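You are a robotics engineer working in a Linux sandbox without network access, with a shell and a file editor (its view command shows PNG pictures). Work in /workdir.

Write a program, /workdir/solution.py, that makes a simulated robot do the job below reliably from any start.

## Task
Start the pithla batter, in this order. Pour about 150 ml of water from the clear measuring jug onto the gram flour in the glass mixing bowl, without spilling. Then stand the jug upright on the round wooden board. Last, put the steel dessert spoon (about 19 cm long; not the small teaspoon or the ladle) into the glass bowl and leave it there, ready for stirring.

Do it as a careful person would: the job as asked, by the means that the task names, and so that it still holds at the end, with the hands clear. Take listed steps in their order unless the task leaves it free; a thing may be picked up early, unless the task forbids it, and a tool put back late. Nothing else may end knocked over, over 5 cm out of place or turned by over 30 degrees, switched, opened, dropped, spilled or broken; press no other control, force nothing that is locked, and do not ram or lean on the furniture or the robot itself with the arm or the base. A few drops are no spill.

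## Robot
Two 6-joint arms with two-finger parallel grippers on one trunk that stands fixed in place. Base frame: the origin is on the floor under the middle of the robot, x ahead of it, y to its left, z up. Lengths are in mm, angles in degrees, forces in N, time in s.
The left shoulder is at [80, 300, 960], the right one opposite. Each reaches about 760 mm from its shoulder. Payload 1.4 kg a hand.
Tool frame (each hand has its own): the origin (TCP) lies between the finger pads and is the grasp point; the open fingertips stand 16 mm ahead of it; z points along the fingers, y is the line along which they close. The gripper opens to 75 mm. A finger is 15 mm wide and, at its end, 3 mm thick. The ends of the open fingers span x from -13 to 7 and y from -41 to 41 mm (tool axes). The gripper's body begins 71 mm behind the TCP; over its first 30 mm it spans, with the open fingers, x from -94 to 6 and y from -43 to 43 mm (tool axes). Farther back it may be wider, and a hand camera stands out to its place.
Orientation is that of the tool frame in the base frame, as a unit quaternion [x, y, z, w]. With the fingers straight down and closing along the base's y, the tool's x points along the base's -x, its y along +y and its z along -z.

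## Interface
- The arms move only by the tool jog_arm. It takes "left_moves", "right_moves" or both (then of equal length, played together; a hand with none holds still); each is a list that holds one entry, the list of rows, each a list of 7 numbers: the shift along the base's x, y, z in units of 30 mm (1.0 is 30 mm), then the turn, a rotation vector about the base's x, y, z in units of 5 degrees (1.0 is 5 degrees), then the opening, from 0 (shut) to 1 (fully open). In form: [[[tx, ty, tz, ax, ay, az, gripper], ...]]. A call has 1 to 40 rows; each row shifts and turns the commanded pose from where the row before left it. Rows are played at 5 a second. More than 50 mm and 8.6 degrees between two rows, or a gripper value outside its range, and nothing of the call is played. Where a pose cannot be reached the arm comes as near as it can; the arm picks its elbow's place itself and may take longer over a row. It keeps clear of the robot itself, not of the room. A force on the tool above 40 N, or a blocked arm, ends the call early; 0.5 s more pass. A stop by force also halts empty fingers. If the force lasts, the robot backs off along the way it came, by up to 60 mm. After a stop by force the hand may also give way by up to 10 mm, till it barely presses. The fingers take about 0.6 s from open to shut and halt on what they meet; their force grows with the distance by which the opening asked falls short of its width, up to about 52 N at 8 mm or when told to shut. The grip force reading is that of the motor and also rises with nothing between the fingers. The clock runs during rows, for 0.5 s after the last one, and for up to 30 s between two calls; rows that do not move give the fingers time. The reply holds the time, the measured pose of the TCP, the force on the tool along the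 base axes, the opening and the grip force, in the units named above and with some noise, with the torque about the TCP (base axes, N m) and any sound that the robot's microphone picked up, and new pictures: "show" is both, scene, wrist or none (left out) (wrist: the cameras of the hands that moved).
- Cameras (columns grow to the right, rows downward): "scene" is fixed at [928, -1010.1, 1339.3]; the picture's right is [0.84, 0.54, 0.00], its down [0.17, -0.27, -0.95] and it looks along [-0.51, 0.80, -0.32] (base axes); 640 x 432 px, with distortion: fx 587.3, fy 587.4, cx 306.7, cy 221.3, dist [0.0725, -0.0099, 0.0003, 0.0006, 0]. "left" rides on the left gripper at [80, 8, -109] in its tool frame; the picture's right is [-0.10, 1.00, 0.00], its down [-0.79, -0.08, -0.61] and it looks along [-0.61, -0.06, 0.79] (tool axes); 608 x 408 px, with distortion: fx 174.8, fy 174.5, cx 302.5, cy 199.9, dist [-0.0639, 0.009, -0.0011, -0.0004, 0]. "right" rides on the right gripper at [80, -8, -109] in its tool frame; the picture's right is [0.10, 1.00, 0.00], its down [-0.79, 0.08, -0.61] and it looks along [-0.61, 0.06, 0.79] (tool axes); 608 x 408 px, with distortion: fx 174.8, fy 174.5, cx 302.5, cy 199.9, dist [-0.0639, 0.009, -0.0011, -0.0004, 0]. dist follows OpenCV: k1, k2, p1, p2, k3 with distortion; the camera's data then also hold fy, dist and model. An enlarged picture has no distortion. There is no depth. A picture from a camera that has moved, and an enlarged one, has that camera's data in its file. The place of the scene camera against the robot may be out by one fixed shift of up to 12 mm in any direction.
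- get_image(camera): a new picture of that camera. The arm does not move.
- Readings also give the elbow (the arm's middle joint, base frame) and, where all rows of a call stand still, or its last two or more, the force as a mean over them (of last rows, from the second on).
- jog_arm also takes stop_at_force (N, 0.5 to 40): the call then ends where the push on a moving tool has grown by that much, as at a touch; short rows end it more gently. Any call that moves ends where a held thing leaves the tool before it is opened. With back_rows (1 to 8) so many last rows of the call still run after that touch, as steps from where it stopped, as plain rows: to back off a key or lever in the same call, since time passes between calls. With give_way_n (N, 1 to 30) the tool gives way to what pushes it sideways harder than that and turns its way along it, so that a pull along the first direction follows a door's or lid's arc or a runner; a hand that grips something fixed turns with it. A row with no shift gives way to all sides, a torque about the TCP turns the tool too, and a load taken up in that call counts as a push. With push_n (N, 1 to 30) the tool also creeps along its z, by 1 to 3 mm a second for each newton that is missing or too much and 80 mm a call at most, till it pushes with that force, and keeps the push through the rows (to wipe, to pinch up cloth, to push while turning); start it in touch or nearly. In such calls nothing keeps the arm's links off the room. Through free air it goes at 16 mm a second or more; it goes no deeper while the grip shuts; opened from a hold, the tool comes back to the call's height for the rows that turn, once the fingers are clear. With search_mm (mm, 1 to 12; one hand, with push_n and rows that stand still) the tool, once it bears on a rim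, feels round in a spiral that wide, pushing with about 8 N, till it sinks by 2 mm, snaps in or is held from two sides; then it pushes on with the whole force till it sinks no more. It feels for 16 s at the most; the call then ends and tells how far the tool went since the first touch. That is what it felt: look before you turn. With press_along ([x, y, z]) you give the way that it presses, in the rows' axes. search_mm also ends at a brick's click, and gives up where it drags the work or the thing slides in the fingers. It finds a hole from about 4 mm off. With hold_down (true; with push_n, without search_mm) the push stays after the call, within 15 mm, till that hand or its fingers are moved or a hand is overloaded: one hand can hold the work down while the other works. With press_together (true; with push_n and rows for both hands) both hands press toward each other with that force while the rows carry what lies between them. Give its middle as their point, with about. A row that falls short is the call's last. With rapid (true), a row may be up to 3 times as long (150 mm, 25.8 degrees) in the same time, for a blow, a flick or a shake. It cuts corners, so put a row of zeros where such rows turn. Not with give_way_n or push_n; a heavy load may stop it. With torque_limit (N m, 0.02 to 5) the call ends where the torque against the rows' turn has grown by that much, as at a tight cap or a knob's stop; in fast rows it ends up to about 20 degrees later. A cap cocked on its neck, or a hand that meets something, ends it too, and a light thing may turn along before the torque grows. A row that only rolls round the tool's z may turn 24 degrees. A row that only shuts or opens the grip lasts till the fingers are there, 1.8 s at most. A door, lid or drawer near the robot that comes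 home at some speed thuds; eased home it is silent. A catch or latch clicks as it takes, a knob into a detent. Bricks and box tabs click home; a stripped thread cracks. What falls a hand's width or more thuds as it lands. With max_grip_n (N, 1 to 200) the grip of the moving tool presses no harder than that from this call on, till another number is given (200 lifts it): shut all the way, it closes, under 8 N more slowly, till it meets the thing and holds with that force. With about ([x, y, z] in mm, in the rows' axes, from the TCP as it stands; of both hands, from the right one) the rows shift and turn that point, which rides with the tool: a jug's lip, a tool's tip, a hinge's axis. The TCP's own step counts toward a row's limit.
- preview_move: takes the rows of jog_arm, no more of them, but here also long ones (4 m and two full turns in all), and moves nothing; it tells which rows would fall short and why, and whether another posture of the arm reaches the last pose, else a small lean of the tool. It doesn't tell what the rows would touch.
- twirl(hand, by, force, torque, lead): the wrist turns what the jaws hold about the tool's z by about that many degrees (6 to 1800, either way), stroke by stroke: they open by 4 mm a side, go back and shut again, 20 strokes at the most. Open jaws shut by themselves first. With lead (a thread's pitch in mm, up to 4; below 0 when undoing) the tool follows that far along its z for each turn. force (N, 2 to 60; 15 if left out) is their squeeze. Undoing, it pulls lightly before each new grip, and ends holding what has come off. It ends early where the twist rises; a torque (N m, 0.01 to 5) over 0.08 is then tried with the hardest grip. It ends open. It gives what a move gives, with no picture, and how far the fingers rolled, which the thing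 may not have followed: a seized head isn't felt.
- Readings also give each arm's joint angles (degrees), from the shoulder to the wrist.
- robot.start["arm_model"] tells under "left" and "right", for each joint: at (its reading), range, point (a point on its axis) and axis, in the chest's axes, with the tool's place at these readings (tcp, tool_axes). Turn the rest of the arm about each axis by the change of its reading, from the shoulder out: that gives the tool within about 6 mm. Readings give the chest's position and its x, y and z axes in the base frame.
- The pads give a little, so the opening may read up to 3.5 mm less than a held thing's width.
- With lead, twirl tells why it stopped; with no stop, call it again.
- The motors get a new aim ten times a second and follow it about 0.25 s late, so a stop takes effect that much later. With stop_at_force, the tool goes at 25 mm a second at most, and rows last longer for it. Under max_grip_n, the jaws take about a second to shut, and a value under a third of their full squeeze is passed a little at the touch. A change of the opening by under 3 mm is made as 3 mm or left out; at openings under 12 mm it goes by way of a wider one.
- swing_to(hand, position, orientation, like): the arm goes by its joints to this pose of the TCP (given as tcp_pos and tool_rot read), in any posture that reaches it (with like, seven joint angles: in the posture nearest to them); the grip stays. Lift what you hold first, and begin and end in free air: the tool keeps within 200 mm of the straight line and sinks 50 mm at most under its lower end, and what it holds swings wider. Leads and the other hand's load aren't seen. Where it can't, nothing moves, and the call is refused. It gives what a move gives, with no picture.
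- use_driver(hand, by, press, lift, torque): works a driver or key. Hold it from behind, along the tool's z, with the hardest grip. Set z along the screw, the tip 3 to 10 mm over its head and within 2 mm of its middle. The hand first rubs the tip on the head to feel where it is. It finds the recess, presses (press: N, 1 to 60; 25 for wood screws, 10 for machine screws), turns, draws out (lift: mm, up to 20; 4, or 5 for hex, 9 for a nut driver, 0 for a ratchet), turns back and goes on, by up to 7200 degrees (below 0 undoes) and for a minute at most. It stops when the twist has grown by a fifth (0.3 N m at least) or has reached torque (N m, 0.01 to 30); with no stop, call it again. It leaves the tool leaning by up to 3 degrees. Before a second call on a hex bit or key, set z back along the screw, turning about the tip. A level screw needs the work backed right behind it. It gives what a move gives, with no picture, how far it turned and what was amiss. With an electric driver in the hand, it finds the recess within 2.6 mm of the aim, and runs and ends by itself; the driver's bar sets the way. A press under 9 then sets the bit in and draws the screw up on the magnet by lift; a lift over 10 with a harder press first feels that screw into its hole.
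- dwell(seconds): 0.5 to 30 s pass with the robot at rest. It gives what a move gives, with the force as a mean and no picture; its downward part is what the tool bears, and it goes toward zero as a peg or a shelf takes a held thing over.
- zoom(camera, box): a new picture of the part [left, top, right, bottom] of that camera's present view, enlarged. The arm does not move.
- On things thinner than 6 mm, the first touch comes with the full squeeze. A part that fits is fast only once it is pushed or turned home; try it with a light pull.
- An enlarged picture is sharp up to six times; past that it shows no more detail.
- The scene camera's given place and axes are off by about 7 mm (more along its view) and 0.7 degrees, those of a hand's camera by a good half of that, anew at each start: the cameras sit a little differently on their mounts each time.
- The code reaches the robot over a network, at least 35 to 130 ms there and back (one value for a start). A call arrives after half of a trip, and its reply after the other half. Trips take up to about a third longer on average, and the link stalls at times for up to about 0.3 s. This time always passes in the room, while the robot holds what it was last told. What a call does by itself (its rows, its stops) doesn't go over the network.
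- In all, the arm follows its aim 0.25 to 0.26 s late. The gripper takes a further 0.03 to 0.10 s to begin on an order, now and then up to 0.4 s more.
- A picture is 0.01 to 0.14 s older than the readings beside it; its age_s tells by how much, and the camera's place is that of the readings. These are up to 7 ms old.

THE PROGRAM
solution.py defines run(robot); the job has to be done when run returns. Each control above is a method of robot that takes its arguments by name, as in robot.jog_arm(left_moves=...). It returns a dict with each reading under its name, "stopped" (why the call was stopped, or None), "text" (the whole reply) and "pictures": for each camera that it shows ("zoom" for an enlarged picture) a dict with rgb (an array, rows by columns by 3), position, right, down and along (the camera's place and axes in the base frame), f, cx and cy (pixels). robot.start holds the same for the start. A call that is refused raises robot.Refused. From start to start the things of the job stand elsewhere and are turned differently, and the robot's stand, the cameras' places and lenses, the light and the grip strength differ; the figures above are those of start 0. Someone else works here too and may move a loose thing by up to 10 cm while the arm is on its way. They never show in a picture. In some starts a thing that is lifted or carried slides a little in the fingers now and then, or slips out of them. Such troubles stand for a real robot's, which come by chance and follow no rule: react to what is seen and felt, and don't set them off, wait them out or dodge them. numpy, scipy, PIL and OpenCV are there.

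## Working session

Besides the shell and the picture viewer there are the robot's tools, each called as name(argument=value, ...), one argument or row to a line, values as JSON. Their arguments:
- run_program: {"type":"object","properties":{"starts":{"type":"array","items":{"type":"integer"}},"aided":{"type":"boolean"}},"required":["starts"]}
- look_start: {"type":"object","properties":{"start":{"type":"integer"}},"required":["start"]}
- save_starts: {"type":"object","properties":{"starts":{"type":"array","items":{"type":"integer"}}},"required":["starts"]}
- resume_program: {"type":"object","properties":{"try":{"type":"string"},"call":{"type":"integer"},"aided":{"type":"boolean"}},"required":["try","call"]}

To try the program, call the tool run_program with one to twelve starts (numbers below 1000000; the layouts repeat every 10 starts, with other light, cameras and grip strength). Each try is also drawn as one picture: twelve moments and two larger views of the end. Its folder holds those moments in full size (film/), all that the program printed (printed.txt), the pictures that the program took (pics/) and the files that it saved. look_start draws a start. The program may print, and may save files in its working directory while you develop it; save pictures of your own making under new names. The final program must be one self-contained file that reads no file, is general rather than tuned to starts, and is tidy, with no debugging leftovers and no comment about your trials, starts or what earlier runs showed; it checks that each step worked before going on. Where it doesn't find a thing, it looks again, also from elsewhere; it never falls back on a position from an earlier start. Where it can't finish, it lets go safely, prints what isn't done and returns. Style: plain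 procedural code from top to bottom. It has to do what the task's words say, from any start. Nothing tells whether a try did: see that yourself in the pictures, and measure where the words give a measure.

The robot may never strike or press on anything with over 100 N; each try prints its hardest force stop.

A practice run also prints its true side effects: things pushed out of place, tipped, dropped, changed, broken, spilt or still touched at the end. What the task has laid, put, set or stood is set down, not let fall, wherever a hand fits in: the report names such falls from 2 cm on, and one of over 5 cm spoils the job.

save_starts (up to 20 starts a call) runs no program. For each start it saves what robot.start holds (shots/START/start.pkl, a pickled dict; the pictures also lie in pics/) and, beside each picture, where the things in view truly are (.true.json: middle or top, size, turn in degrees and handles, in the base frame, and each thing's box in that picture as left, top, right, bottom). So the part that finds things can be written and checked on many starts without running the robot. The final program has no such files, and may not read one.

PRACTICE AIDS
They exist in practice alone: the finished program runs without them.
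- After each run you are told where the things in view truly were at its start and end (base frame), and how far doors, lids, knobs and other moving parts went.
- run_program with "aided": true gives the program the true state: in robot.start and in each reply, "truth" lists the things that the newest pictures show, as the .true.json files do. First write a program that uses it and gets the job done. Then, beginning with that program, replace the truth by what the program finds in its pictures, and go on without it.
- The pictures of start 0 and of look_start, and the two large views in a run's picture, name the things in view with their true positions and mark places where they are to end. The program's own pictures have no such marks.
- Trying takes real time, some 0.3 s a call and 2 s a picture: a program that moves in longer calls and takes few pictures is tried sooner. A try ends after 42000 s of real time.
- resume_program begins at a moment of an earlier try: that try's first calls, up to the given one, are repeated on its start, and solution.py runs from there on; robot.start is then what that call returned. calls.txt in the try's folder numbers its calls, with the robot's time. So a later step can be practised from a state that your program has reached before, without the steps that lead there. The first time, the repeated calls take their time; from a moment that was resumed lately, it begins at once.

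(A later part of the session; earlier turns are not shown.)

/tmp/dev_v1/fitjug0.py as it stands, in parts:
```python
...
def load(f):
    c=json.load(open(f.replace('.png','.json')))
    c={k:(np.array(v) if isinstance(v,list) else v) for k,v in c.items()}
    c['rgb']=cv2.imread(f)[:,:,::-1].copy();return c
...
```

```bash
cd /workdir && grep -vE "spot|   water|mount|joint 4|creep" runs/017_start35/log.txt | sed 's/ tip .*//' | cut -c1-125 | head -52; echo; grep -vE "spot|   water|mount|joint 4|creep" runs/017_start36/log.txt | sed 's/ tip .*//' | cut -c1-125 | head -50
```

```text
 16  17.7 PICK right a-38 az 34 room 40
 19  23.0 see_jug 0.63 (480,14,858)-15 d(8,6)-0
 23  26.1 see_jug 0.68 (475,15,856)-15 d(3,6)-0
 26  31.1 grip 8.0
 29  33.7 held 0.60 tilt 3.0 (3) read 6.1 w6.8 G r54 a-37 z119 az52 p44
 34  42.8 held 0.83 tilt 3.2 (3) read 1.2 w5.7 G r55 a-36 z120 az54 p46
 41  48.7 SET right [478. -12. 850.] -72
 43  49.8 held 0.84 tilt 1.2 (1) read 4.4 w5.7 G r55 a-36 z120 az54 p46
 53  58.1 touch True from 989 to 976 thing z 857 [3.4 4.4 2. ] w5.7
 64  70.2 PICK left a-38 az -22 room 30
 67  74.8 see_jug 0.54 (489,-3,853)-71 d(11,10)-0
 71  78.2 see_jug 0.70 (490,-2,853)-71 d(13,11)0
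 76  84.9 grip 6.8
 79  87.5 held 0.62 tilt 3.3 (4) read 9.3 w6.1 G r54 a-35 z122 az54 p42
 83  92.5 held 0.57 tilt 0.5 (1) read 5.9 w6.1 G r54 a-35 z122 az54 p42
 86  95.3 held 0.58 tilt 0.2 (1) read 5.9 w6.1 G r54 a-34 z122 az54 p42
 89  98.2 held 0.57 tilt 0.5 (1) read 5.9 w6.1 G r54 a-35 z122 az54 p43
 89  98.2 WATER 393
 97 108.5 held 0.70 tilt 51.7 (52) read 46.1 w4.9 G r56 a-39 z126 az56 p43
112 119.0 held 0.71 tilt 56.7 (57) read 51.2 w4.9 G r56 a-39 z127 az56 p43
117 122.7 held 0.69 tilt 59.3 (59) read 53.7 w4.9 G r56 a-39 z127 az57 p43
123 136.0 TIPPED left 393 missing 150 None -> 55.19 [126.8   4.9]
126 138.1 held 0.70 tilt 4.7 (5) read 4.1 w4.9 G r55 a-37 z125 az55 p45
129 141.1 held 0.69 tilt 4.6 (5) read 4.1 w4.9 G r55 a-37 z125 az55 p45
132 144.1 held 0.70 tilt 4.5 (5) read 4.0 w4.9 G r55 a-37 z126 az55 p45
132 144.1 WATER 273
140 154.8 held 0.66 tilt 56.4 (57) read 49.9 w4.6 G r55 a-37 z128 az57 p47
155 173.8 TIPPED left 273 missing 30 55.19 -> 56.75 [128.2   4.6]
158 175.9 held 0.69 tilt 4.2 (4) read 6.4 w4.6 G r55 a-37 z128 az56 p47
161 179.0 held 0.69 tilt 4.3 (4) read 6.4 w4.6 G r55 a-37 z128 az56 p47
164 182.1 held 0.69 tilt 4.4 (4) read 6.4 w4.6 G r55 a-37 z127 az56 p47
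164 182.1 WATER 209
168 189.2 held 0.67 tilt 0.7 (1) read 10.0 w4.6 G r55 a-37 z128 az56 p47
175 195.2 SET left [474.  38. 850.] -132
177 196.3 held 0.65 tilt 0.6 (1) read 10.4 w4.6 G r55 a-37 z128 az56 p48
189 206.3 touch True from 999 to 978 thing z 852 [ 3.8 -1.6  3.9] w4.6
199 216.3 PICK right a80 az 36 room 39
202 222.0 see_jug 0.47 (474,42,855)-133 d(11,8)-0
206 225.8 see_jug 0.50 (472,42,856)-134 d(8,8)-1
208 230.2 grip 6.8
211 232.7 held 0.38 tilt 4.2 (5) read 4.5 w6.5 G r55 a80 z123 az168 p40
  call 212 STOP stopped in row 7 (right hand): the held thing left the tool; the commanded pose is now the measured one ['sto
212 235.7 PRINT Trying again, because the jug slipped out of the fingers.
220 243.4 MOVED jug [510.0, 61.0, 928.0] [464.0, 78.0, 929.0]
223 243.4 MOVED jug [480.0, 28.0, 927.0] [482.0, 69.0, 929.0]
224 248.4 MOVED jug [482.0, 69.0, 929.0] [514.0, 16.0, 928.0]
226 248.4 MOVED jug [543.0, 67.0, 925.0] [485.0, 39.0, 923.0]
230 258.0 PICK right a-68 az 68 room 28
233 262.2 see_jug 0.57 (476,38,857)50 d(4,5)2
238 266.6 see_jug 0.58 (476,39,857)49 d(4,6)1
241 271.6 grip 7.6
244 274.1 held 0.53 tilt 3.8 (3) read 3.8 w7.6 G r53 a-70 z121 az18 p40

 16  18.1 PICK right a-106 az 10 room 27
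 19  23.6 see_jug 0.48 (608,-117,857)-157 d(-5,7)1
 23  27.5 see_jug 0.63 (612,-117,857)-157 d(-2,7)1
 26  33.1 grip 6.8
 29  35.8 held 0.54 tilt 5.4 (5) read 1.8 w6.6 G r53 a-108 z122 az163 p40
 35  47.1 held 0.55 tilt 2.7 (2) read 8.0 w6.3 G r55 a-108 z123 az162 p44
 42  53.4 SET right [582. -95. 850.] -84
 44  54.7 held 0.56 tilt 0.1 (1) read 7.6 w6.1 G r55 a-109 z124 az161 p44
 54  64.0 touch True from 996 to 981 thing z 859 [7.6 0.3 0.6] w6.1
 65  77.4 PICK right a-38 az -38 room 25
 68  81.6 see_jug 0.82 (586,-92,857)-87 d(-3,8)-0
 72  85.7 see_jug 0.75 (589,-96,857)-88 d(-1,4)-1
 78  93.5 grip 7.1
 81  96.2 held 0.66 tilt 4.4 (5) read 2.0 w7.1 G r56 a-38 z121 az47 p41
 86 102.5 held 0.65 tilt 1.0 (0) read 4.8 w7.1 G r56 a-38 z121 az47 p41
 89 105.6 held 0.65 tilt 0.7 (0) read 4.8 w7.1 G r56 a-38 z121 az47 p41
 92 108.7 held 0.62 tilt 0.9 (0) read 4.9 w7.1 G r56 a-37 z121 az48 p41
 92 108.7 WATER 325
100 120.1 held 0.56 tilt 54.4 (54) read 51.2 w6.6 G r55 a-38 z121 az49 p43
114 131.5 held 0.58 tilt 59.6 (60) read 56.9 w6.6 G r55 a-38 z122 az48 p42
119 135.5 held 0.55 tilt 61.7 (61) read 58.8 w6.5 G r55 a-38 z121 az48 p42
126 150.7 TIPPED left 325 missing 150 None -> 59.98 [121.3   6.5]
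129 153.0 held 0.70 tilt 6.9 (7) read 2.5 w4.8 G r56 a-39 z124 az52 p48
132 156.2 held 0.70 tilt 6.9 (7) read 2.5 w4.8 G r56 a-39 z124 az52 p48
135 159.3 held 0.71 tilt 6.9 (7) read 2.6 w4.8 G r56 a-39 z124 az52 p48
135 159.3 WATER 226
143 170.7 held 0.63 tilt 58.9 (59) read 51.6 w4.8 G r57 a-39 z124 az53 p48
153 178.6 held 0.67 tilt 60.5 (61) read 54.0 w4.8 G r56 a-39 z125 az53 p48
160 184.9 held 0.66 tilt 62.3 (63) read 55.7 w4.8 G r56 a-39 z125 az53 p48
  call 165 STOP None ['right hand out of reach, approached as far as the arm can: row 9 (row 9: the arm is stretched; short b
166 199.1 TIPPED left 226 missing 52 59.98 -> 56.51 [124.5   4.8]
169 201.4 held 0.70 tilt 2.7 (3) read 8.1 w4.8 G r57 a-39 z124 az52 p48
172 204.5 held 0.69 tilt 2.7 (3) read 8.1 w4.8 G r57 a-39 z123 az52 p49
175 207.7 held 0.69 tilt 2.7 (3) read 8.1 w4.8 G r57 a-38 z124 az52 p48
175 207.7 WATER 204
183 219.7 held 0.67 tilt 54.1 (55) read 47.8 w4.8 G r57 a-39 z124 az53 p48
  call 186 STOP stopped in row 18 (right hand): the arm was blocked; the commanded pose is now the measured one ['stopped in 
186 229.5 PRINT Trying again, because the right arm was stopped: stopped in row 18 (right hand): the arm was blocked; the com
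  call 187 STOP None ['right hand out of reach, approached as far as the arm can: row 1 (row 1: joint 3, 4 at its end (1 is a
  call 188 STOP None ['right hand out of reach, approached as far as the arm can: row 1 (row 1: joint 3, 4 at its end (1 is a
  call 191 STOP None ['right hand out of reach, approached as far as the arm can: row 1 (row 1: joint 3, 4 at its end (1 is a
  call 194 STOP None ['right hand out of reach, approached as far as the arm can: row 1 (row 1: joint 3, 4 at its end (1 is a
  call 195 STOP None ['right hand out of reach, approached as far as the arm can: row 1 (row 1: joint 3, 4 at its end (1 is a
195 236.9 touch True from 1071 to 1072 thing z 940 [-1.9 -2.1 -8.5] w4.4
  call 197 STOP None ['right hand out of reach, approached as far as the arm can: row 1 (row 1: joint 3, 4 at its end (1 is a
211 249.7 PICK right a-38 az -10 room 40
  call 212 STOP None ['right hand out of reach, approached as far as the arm can: row 1 (row 1: joint 3, 4 at its end (1 is a
214 252.8 see_jug 0.46 (557,-92,861)-58 d(7,11)2
  call 215 STOP None ['right hand out of reach, approached as far as the arm can: row 1 (row 1: joint 3, 4 at its end (1 is a
215 254.3 PRINT Trying again, because the right hand was held back.
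```

```bash
cd /workdir && cat > dev/rj.py <<'E'
import sys,pickle,numpy as np
C=pickle.load(open(sys.argv[1]+'/calls.pkl','rb'));s=sys.argv[2];a,b=int(sys.argv[3]),int(sys.argv[4])
for i in range(a,b+1):
    n,k,r=C[i-1]
    if n!='jog_arm' or s+'_moves' not in k: continue
    rows=np.array(k[s+'_moves'][0]);t=[x for x in r.get('truth') or [] if x['name']=='measuring jug']
    print(i,r['time'],len(rows),(rows[:,:3].sum(0)*30).round().astype(int),(rows[:,3:6].sum(0)*5).round().astype(int),np.round(r[s+'_tcp_pos']).astype(int),np.round(r[s+'_joint angles']).astype(int),r[s+'_grip_width'],np.round(r[s+'_ft_force']).astype(int),(t[0]['centre'],t[0]['tilt']) if t else '',[l[-110:] for l in r['text'].split('\n') if 'reach' in l or 'stopped' in l])
E
python3 dev/rj.py runs/017_start36 right 163 188; grep -vE "spot|   water|mount|creep" runs/017_start58/log.txt | sed 's/ tip .*//' | cut -c1-150 | grep -B7 -A3 "blocked" | head -40
```

```text
163 188.2 1 [0 0 0] [0 0 0] [ 574    8 1093] [ 47  48   0  62 -30 159 -46] 4.8 [ 2  2 -3] ([633.0, -2.0, 1034.0], 63) []
164 192.4 18 [0 0 0] [0 0 0] [ 574    8 1092] [ 47  48   0  62 -30 159 -46] 4.8 [ 1  0 -2] ([633.0, -2.0, 1033.0], 63) []
165 194.9 11 [ 54 -65   2] [22 18  2] [ 607  -29 1092] [ 39  58   0  19  42 145  -1] 4.8 [-6 -4 -4] ([639.0, -29.0, 991.0], 41) [' reach, approached as far as the arm can: row 9 (row 9: the arm is stretched; short by 6.0 mm and 1.0 degrees)']
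166 199.1 18 [-144 -114  -15] [ 39  17 -29] [ 459 -146 1078] [ 31  25   0  55  81 128  65] 4.8 [6 5 2] ([493.0, -123.0, 1016.0], 3) []
167 200.6 4 [0 0 0] [0 0 0] [ 459 -146 1078] [ 31  25   0  55  81 128  65] 4.8 [4 5 0] ([493.0, -123.0, 1016.0], 3) []
168 201.4 1 [0 0 0] [0 0 0] [ 459 -146 1078] [ 31  25   0  55  81 128  65] 4.8 [4 5 0] ([493.0, -123.0, 1016.0], 3) []
170 203.7 4 [0 0 0] [0 0 0] [ 459 -146 1078] [ 31  25   0  55  81 128  65] 4.8 [4 4 0] ([493.0, -123.0, 1016.0], 3) []
171 204.5 1 [0 0 0] [0 0 0] [ 459 -146 1078] [ 31  25   0  55  81 128  65] 4.8 [4 4 0] ([493.0, -123.0, 1016.0], 3) []
173 206.8 4 [0 0 0] [0 0 0] [ 459 -147 1078] [ 31  25   0  55  81 128  65] 4.8 [4 4 0] ([493.0, -124.0, 1016.0], 3) []
174 207.7 1 [0 0 0] [0 0 0] [ 459 -147 1078] [ 31  25   0  55  81 128  65] 4.8 [4 4 0] ([493.0, -124.0, 1016.0], 3) []
178 214.0 16 [147  76   9] [-32 -13  28] [ 608  -72 1077] [ 34  54   0  23  51 137   9] 4.8 [-7 -5 -7] ([637.0, -67.0, 1002.0], 32) []
179 215.8 6 [-10  39  12] [-9 -7 -3] [ 602  -31 1081] [ 40  63   0  14  45 151  -1] 4.8 [ 2  0 -4] ([642.0, -37.0, 1048.0], 44) []
180 217.2 4 [-19  21   0] [-5 -4 -2] [ 589   -7 1057] [ 44  72   0   5  44 159  -7] 4.8 [ 8 11  0] ([633.0, -19.0, 1071.0], 49) []
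181 218.9 5 [-13   9  21] [-4 -8  0] [ 580    4 1107] [ 46  72   0   1  29 165 -19] 4.8 [-5 -7 -9] ([631.0, -10.0, 1103.0], 54) []
182 219.7 1 [0 0 0] [0 0 0] [ 580    4 1108] [ 46  72   0   1  29 165 -19] 4.8 [ -5  -6 -10] ([632.0, -8.0, 1075.0], 55) []
184 221.9 4 [ -2   2 -37] [-8  4  3] [ 578    7 1102] [ 46  72   0   2  30 164 -21] 4.8 [ 0 -2 -4] ([628.0, -8.0, 1040.0], 57) []
185 224.8 11 [ 38 -68 -15] [17 14  2] [ 609  -56 1056] [ 37  69   0   1  58 144   2] 4.8 [ -4  -5 -10] ([640.0, -55.0, 981.0], 39) []
186 229.5 18 [-179  -88   17] [ 37  13 -30] [ 527 -122 1065] [ 30  55   0   7  92 130  43] 4.4 [-1 -1 -8] ([553.0, -105.0, 1000.0], 13) ['stopped in row 18 (right hand): the arm was blocked; the commanded pose is now the measured one']
187 230.3 9 [-97 -22   8] [ 11   0 -13] [ 527 -122 1068] [ 30  55   0   7  92 130  43] 4.4 [ -2  -2 -10] ([550.0, -107.0, 994.0], 13) [' as the arm can: row 1 (row 1: joint 3, 4 at its end (1 is at the shoulder); short by 10.0 mm and 2.0 degrees)']
188 231.2 7 [ 26 -19 -60] [ 11   0 -12] [ 527 -122 1068] [ 30  55   0   7  92 130  43] 4.4 [-1 -2 -9] ([550.0, -106.0, 994.0], 13) [' as the arm can: row 1 (row 1: joint 3, 4 at its end (1 is at the shoulder); short by 10.0 mm and 2.0 degrees)']
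 30  33.8 grip 7.0
 33  36.4 held 0.74 tilt 1.4 (2) read 4.2 w5.8 G r55 a-38 z122 az53 p43
 37  41.2 held 0.80 tilt 1.3 (1) read 3.7 w5.8 G r55 a-38 z122 az53 p43
 40  44.3 held 0.78 tilt 1.6 (1) read 3.6 w5.8 G r54 a-38 z122 az53 p43
 43  47.4 held 0.80 tilt 1.6 (1) read 3.6 w5.8 G r55 a-38 z122 az53 p43
 43  47.4 WATER 438
 51  58.1 held 0.74 tilt 47.7 (48) read 47.3 w5.7 G r55 a-38 z123 az54 p43
  call 56 STOP stopped in row 1 (right hand): the arm was blocked; the commanded pose is now the measured one ['stopped in row 1 (right hand): the arm
 58  69.7 PRINT Trying again, because the right arm was stopped: stopped in row 1 (right hand): the arm was blocked; the commanded pose is now the mea
 71  81.8 touch True from 994 to 976 thing z 853 [ 7.  -4.1  0.7] w5.7
 82  93.0 PICK right a-38 az 42 room 37
 85  96.2 see_jug 0.65 (515,-253,852)-8 d(7,-3)-0
--
 95 107.2 grip 7.3
 98 109.7 held 0.76 tilt 0.4 (0) read 3.1 w5.8 G r54 a-37 z122 az54 p44
102 114.5 held 0.78 tilt 0.7 (1) read 3.3 w5.8 G r54 a-37 z121 az54 p44
105 117.5 held 0.78 tilt 0.9 (1) read 3.3 w5.8 G r54 a-38 z122 az53 p44
108 120.5 held 0.77 tilt 1.0 (1) read 3.2 w5.8 G r54 a-38 z122 az54 p44
108 120.5 WATER 435
116 130.9 held 0.72 tilt 48.4 (48) read 47.3 w5.7 G r55 a-37 z122 az54 p44
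  call 122 STOP stopped in row 1 (right hand): the arm was blocked; the commanded pose is now the measured one ['stopped in row 1 (right hand): the ar
124 142.1 PRINT Trying again, because the right arm was stopped: stopped in row 1 (right hand): the arm was blocked; the commanded pose is now the mea
137 154.3 touch True from 994 to 974 thing z 853 [ 6.9 -3.9  1.2] w5.5
148 165.4 PICK right a-38 az 42 room 38
151 168.6 see_jug 0.62 (512,-253,852)-9 d(8,-3)0
```

```bash
cd /workdir && wc -l dev/p*.py && cat dev/p0_base.py dev/p2*.py
```

```text
  114 dev/p0_base.py
  259 dev/p1_see.py
  170 dev/p2_arm.py
  221 dev/p3_find.py
  269 dev/p4_jug.py
  156 dev/p5_spoon.py
   40 dev/p6_run.py
    9 dev/pic.py
 1238 total
import itertools

import cv2
import numpy as np
from scipy.spatial.transform import Rotation

UP = np.array([0.0, 0.0, 1.0])
COUNTER = 850.0
JUG_RIM, JUG_FLOOR = 144.0, 3.9
BOWL_RADIUS = 92.0
BOARD_TOP, BOARD_RADIUS = 22.0, 115.0
TICKS = (20.2, 36.0, 51.1, 65.9, 79.7, 93.2, 106.2, 119.0)  # heights of the scale's marks, 125 ml apart
SPOUT = np.array([-71.0, 0.0, JUG_RIM])
KEPT = (82, 146, 256, 363, 483, 595, 800)  # the millilitres that stay in the jug at these tilts
KEPT_TILT = (70.4, 66.5, 61.3, 56.5, 51.4, 46.4, 36.0)
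ML_PER_DEGREE = 24.5  # of the tilt as the arm reads it
WANTED, ENOUGH = 150.0, 141.0
CARRY = 95.0
UPPER_ARM, FOREARM, WRIST, HAND, HAND_OFFSET, ELBOW_ZERO = 264.0, 252.2, 73.8, 166.6, 43.2, 13.76
JOINT_LOW = np.array([-148, -88, 2, -88, 2, -118.0])
JOINT_HIGH = np.array([173, 118, 175, 88, 178, 118.0])


# Geometry. A pose is a 4 x 4 matrix, or an array of them.

def unit(v):
    return v / np.linalg.norm(v, axis=-1, keepdims=True)


def shift(offset):
    offset = np.asarray(offset, float)
    pose = np.tile(np.eye(4), offset.shape[:-1] + (1, 1))
    pose[..., :3, 3] = offset
    return pose


def turn(vector):
    """The rotation by a rotation vector in degrees."""
    vector = np.asarray(vector, float)
    pose = np.tile(np.eye(4), vector.shape[:-1] + (1, 1))
    pose[..., :3, :3] = Rotation.from_rotvec(np.radians(vector).reshape(-1, 3)).as_matrix().reshape(vector.shape + (3,))
    return pose


def about(axis, degrees):
    return turn(np.multiply.outer(degrees, np.eye(3)["xyz".index(axis)]))


def place_of(pose):
    return pose[..., :3, 3]


def carry_points(pose, points):
    return np.asarray(points, float) @ np.swapaxes(pose[..., :3, :3], -1, -2) + (place_of(pose)[:, None] if pose.ndim > 2 else place_of(pose))


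def flat_distance(points, point):
    return np.linalg.norm((points - point)[..., :2], axis=-1)


def azimuth(vector):
    return np.degrees(np.arctan2(vector[..., 1], vector[..., 0]))


def heading(degrees):
    return about("z", degrees)[..., :3, 0]


def pointing(bearing, pitch):
    """The attitude of a hand whose fingers point toward a bearing, pitched below the horizontal."""
    return about("z", bearing) @ about("y", 90.0 + pitch)


def difference(start, end):
    """The shift and the rotation vector in degrees that lead from one pose to another."""
    return place_of(end) - place_of(start), np.degrees(Rotation.from_matrix(end[:3, :3] @ start[:3, :3].T).as_rotvec())


def stepped(pose, offset, rotation):
    return shift(place_of(pose) + offset) @ turn(rotation) @ shift(-place_of(pose)) @ pose


def straight(start, end, step=25.0, step_turn=5.0):
    offset, rotation = difference(start, end)
    count = int(max(np.linalg.norm(offset) / step, np.linalg.norm(rotation) / step_turn)) + 1
    share = np.arange(1, count + 1)[:, None] / count
    return stepped(start, share * offset, share * rotation)


def joints_for(arm, pose):
    """The joint angles for a pose of the hand, and how many degrees they keep from a limit (below 0: out of reach)."""
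    sign, fingers = arm["sign"], pose[..., :3, 2]
    wrist = place_of(pose) - HAND_OFFSET * pose[..., :3, 0] - HAND * fingers - arm["shoulder"]
    bearing = azimuth(wrist)
    ahead, normal = heading(bearing), heading(bearing + 90)
    pitch = np.arctan2(-fingers[..., 2], (fingers * ahead).sum(-1))
    out, up = np.hypot(wrist[..., 0], wrist[..., 1]) - 20 - WRIST * np.cos(pitch), wrist[..., 2] + WRIST * np.sin(pitch)
    stretch = (out ** 2 + up ** 2 - UPPER_ARM ** 2 - FOREARM ** 2) / (2 * UPPER_ARM * FOREARM)
    bend = np.arccos(np.clip(stretch, -1, 1))
    lean = np.arctan2(out, up) - np.arctan2(FOREARM * np.sin(bend), UPPER_ARM + FOREARM * np.cos(bend))
    unrolled = np.cross(normal, np.cos(pitch)[..., None] * ahead - np.sin(pitch)[..., None] * UP)
    roll = np.arctan2((pose[..., :3, 0] * np.cross(fingers, unrolled)).sum(-1), (pose[..., :3, 0] * unrolled).sum(-1))
    sideways = np.arcsin(np.clip((fingers * normal).sum(-1), -1, 1))
    joints = np.degrees(np.stack([-sign * np.radians(bearing), lean, bend, pitch - lean - bend, sign * sideways, -sign * roll], -1))
    joints += [0, 0, ELBOW_ZERO, 90 - ELBOW_ZERO, 90, 0]
    room = np.minimum(joints - JOINT_LOW, JOINT_HIGH - joints).min(-1)
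    return joints, np.minimum(room, np.where(stretch < 1, 0.5 * np.degrees(bend), 100 * (1 - stretch)))


def pose_for(arm, joints):
    sign, (swing, lean, elbow, wrist, sideways, roll) = arm["sign"], np.moveaxis(joints, -1, 0)
    return (shift(arm["shoulder"]) @ about("z", -sign * swing) @ shift([20, 0, 0]) @ about("y", lean) @ shift([0, 0, UPPER_ARM])
            @ about("y", elbow - ELBOW_ZERO) @ shift([0, 0, FOREARM]) @ about("y", wrist + ELBOW_ZERO) @ shift([0, 0, WRIST])
            @ about("x", -sign * (sideways - 90)) @ about("z", -sign * roll) @ shift([HAND_OFFSET, 0, HAND]))


# The arms. Poses are true ones unless they are called read.

def new_arm(robot, side):
    sign = 1 if side == "left" else -1
    return {"robot": robot, "side": side, "sign": sign, "reply": robot.start, "opening": 1.0, "held": None, "grasp": np.eye(4),
            "shoulder": np.array(robot.start["chest position"]) + [60, 300 * sign, 0], "eye": np.array([80, 8 * sign, -109.0]),
            "mount": np.zeros(3), "slack": np.zeros(4), "doubt": 9.0 * np.eye(4)}


def reading(arm, name):
    return np.array(arm["reply"][arm["side"] + "_" + name], float)


def grip_width(arm):
    return float(reading(arm, "grip_width"))


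def read_pose(arm):
    return shift(reading(arm, "tcp_pos")) @ turn(Rotation.from_quat(reading(arm, "tool_rot")).as_rotvec(degrees=True))


def slack_axes(arm, pose):
    """The four axes about which the joints' slack turns the hand away from its reading."""
    normal, fingers = heading(90 - arm["sign"] * joints_for(arm, pose)[0][..., 0]), pose[..., :3, 2]
    return np.stack(np.broadcast_arrays(UP, normal, unit(np.cross(normal, fingers)), fingers), -1)


def turn_about_eye(arm, pose, rotation):
    eye = place_of(pose @ shift(arm["eye"]))
    return shift(eye) @ turn(rotation) @ shift(-eye) @ pose


def hand_pose(arm):
    return turn_about_eye(arm, read_pose(arm), slack_axes(arm, read_pose(arm)) @ arm["slack"])


def as_read(arm, pose):
    """What the readings show when the hand is truly at this pose."""
    read = pose
    for _ in range(2):
        read = turn_about_eye(arm, pose, -slack_axes(arm, read) @ arm["slack"])
    return read


def room_at(arm, pose):
    return joints_for(arm, as_read(arm, pose))[1]


def play(arm, read_poses, still=0, **options):
    """Plays rows from the present reading through these read poses, then rows that stand still."""
    way = [read_pose(arm)]
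    for pose in read_poses:
        way.extend(straight(way[-1], pose, 45, 8))
    steps = [difference(a, b) for a, b in zip(way, way[1:])] + [(np.zeros(3), np.zeros(3))] * still
    rows = [(offset / 30).tolist() + (rotation / 5).tolist() + [arm["opening"]] for offset, rotation in steps]
    for first in range(0, len(rows), 40):
        arm["reply"] = arm["robot"].jog_arm(**{arm["side"] + "_moves": [rows[first:first + 40]]}, **options)
        if arm["held"] and grip_width(arm) < 0.7:
            lost, arm["held"] = arm["held"], None
            raise RuntimeError(f"the {lost} slipped out of the fingers")
        if arm["reply"]["stopped"]:
            raise RuntimeError(f"the {arm['side']} arm was stopped: {arm['reply']['stopped']}")


def move(arm, pose, step=25.0, step_turn=5.0):
    play(arm, straight(read_pose(arm), as_read(arm, pose), step, step_turn))


def swing(arm, pose, step=35.0, step_turn=7.0):
    """Goes to a pose by the joints, so that all of the way is in reach."""
    start, end = joints_for(arm, read_pose(arm))[0], joints_for(arm, as_read(arm, pose))[0]
    fine = pose_for(arm, start + np.linspace(0, 1, 21)[:, None] * (end - start))
    count = int(20 * np.max([np.linalg.norm(difference(a, b), axis=1) / [step, step_turn] for a, b in zip(fine, fine[1:])])) + 1
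    play(arm, pose_for(arm, start + np.linspace(0, 1, count + 1)[1:, None] * (end - start)))


def settle(arm, pose, near, near_turn, most=50.0):
    """Corrects the soft arm's lag until the hand is at the pose; gives up rather than aim more than most beyond it."""
    added = np.zeros(3)
    for _ in range(6):
        offset, rotation = difference(hand_pose(arm), pose)
        if np.linalg.norm(offset) < near and np.linalg.norm(rotation) < near_turn:
            return
        added += offset
        if np.linalg.norm(added) > most:
            raise RuntimeError(f"the {arm['side']} hand was held back")
        move(arm, pose, 10, 2.5)


def touch_down(arm, depth, press):
    """Lowers the hand, by depth at the most, until it has stood still while its aim sank by press. Gives whether it did."""
    heights, count = [read_pose(arm)[2, 3]], round(press / 3)
    while heights[0] - heights[-1] < depth and len(heights) < depth:
        play(arm, [shift(-3 * UP) @ read_pose(arm)])
        heights.append(read_pose(arm)[2, 3])
        if len(heights) > count + 2 and heights[-1 - count] - heights[-1] < 0.2 * press:
            return True
    return False


def grip(arm, opening):
    arm["opening"] = opening
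    play(arm, [], still=4)
    return grip_width(arm)


def lifted(pose, height):
    """The pose raised by this height, in the way that the fingers lean."""
    closing = pose[..., :3, 1]
    way = UP - closing * closing[..., 2:]
    return shift(height * way / np.maximum(way[..., 2:], 0.6)) @ pose


def raised(arm, pose, height):
    """The pose lifted, and drawn toward the robot as far as the arm's reach asks for."""
    pulls = np.arange(0, 151, 15.0)
    trials = shift(np.outer(pulls, [-1, 0, 0])) @ lifted(pose, height)
    return trials[np.argmax(np.minimum(room_at(arm, trials), 14) - pulls / 100)]


def home(arm):
    return shift([310, 280 * arm["sign"], 1150]) @ pointing(-10 * arm["sign"], 52)


def go_home(arm):
    pose = hand_pose(arm)
    if pose[2, 3] < 1040:
        move(arm, raised(arm, pose, 1060 - pose[2, 3]))
    arm["opening"] = 1.0
    swing(arm, home(arm))


def look(arm):
    """The hand camera's wide view. The straight lines of the room in it also renew the estimate of the joints' slack."""
    play(arm, [], still=1, show="wrist")
    picture = arm["reply"]["pictures"][arm["side"]]
    axes = slack_axes(arm, read_pose(arm))
    rotation, sureness = room_turn(picture, np.radians(axes @ arm["slack"]))
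    noise = np.linalg.inv(sureness * np.radians(1) ** 2 + 1e-3 * np.eye(3)) + 0.02 * np.eye(3)
    doubt = arm["doubt"] + 0.5 * np.eye(4)
    gain = doubt @ axes.T @ np.linalg.inv(axes @ doubt @ axes.T + noise)
    arm["slack"] = arm["slack"] + gain @ (np.degrees(rotation) - axes @ arm["slack"])
    arm["doubt"] = doubt - gain @ axes @ doubt
    camera = shift(picture["position"] + hand_pose(arm)[:3, :3] @ arm["mount"]) @ turn(axes @ arm["slack"])
    camera[:3, :3] = camera[:3, :3] @ np.stack([picture["right"], picture["down"], picture["along"]], 1)
    return make_view(picture, camera)


def enlarge(arm, view, points):
    """An enlarged view of the part of the wide view that shows these points."""
    size, pixels = np.array(view["rgb"].shape[1::-1]), project(view, points)
    low, high = pixels.min(0).clip(0, size), pixels.max(0).clip(0, size)
    half = size / 2 * np.clip(((high - low + 12) / size).max(), 0.17, 1)
    middle = np.clip((low + high) / 2, half, size - half)
    box = np.concatenate([middle - half, middle + half]).round().astype(int).tolist()
    camera = shift(view["eye"])
    camera[:3, :3] = view["axes"]
    return make_view(arm["robot"].zoom(camera=arm["side"], box=box)["pictures"]["zoom"], camera)


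def check_mount(arm):
    """Corrects the camera's place on the hand by where it shows the open fingers. Gives whether it does show them."""
    wide, hand = look(arm), hand_pose(arm)
    view = enlarge(arm, wide, carry_points(hand, [[6, -66, -50], [6, 66, -50], [6, 0, 30]]))
    seen, match = fit_outline(view, finger_outline, hand, (6, 4, 6, 0, 0, 0), (6, 4, 3, 2, 1.5, 1, 0.7, 0.5, 0.5))
    if match > 0.5:
        arm["mount"] = arm["mount"] + (place_of(hand) - place_of(seen)) @ hand[:3, :3]
    return match > 0.5
```

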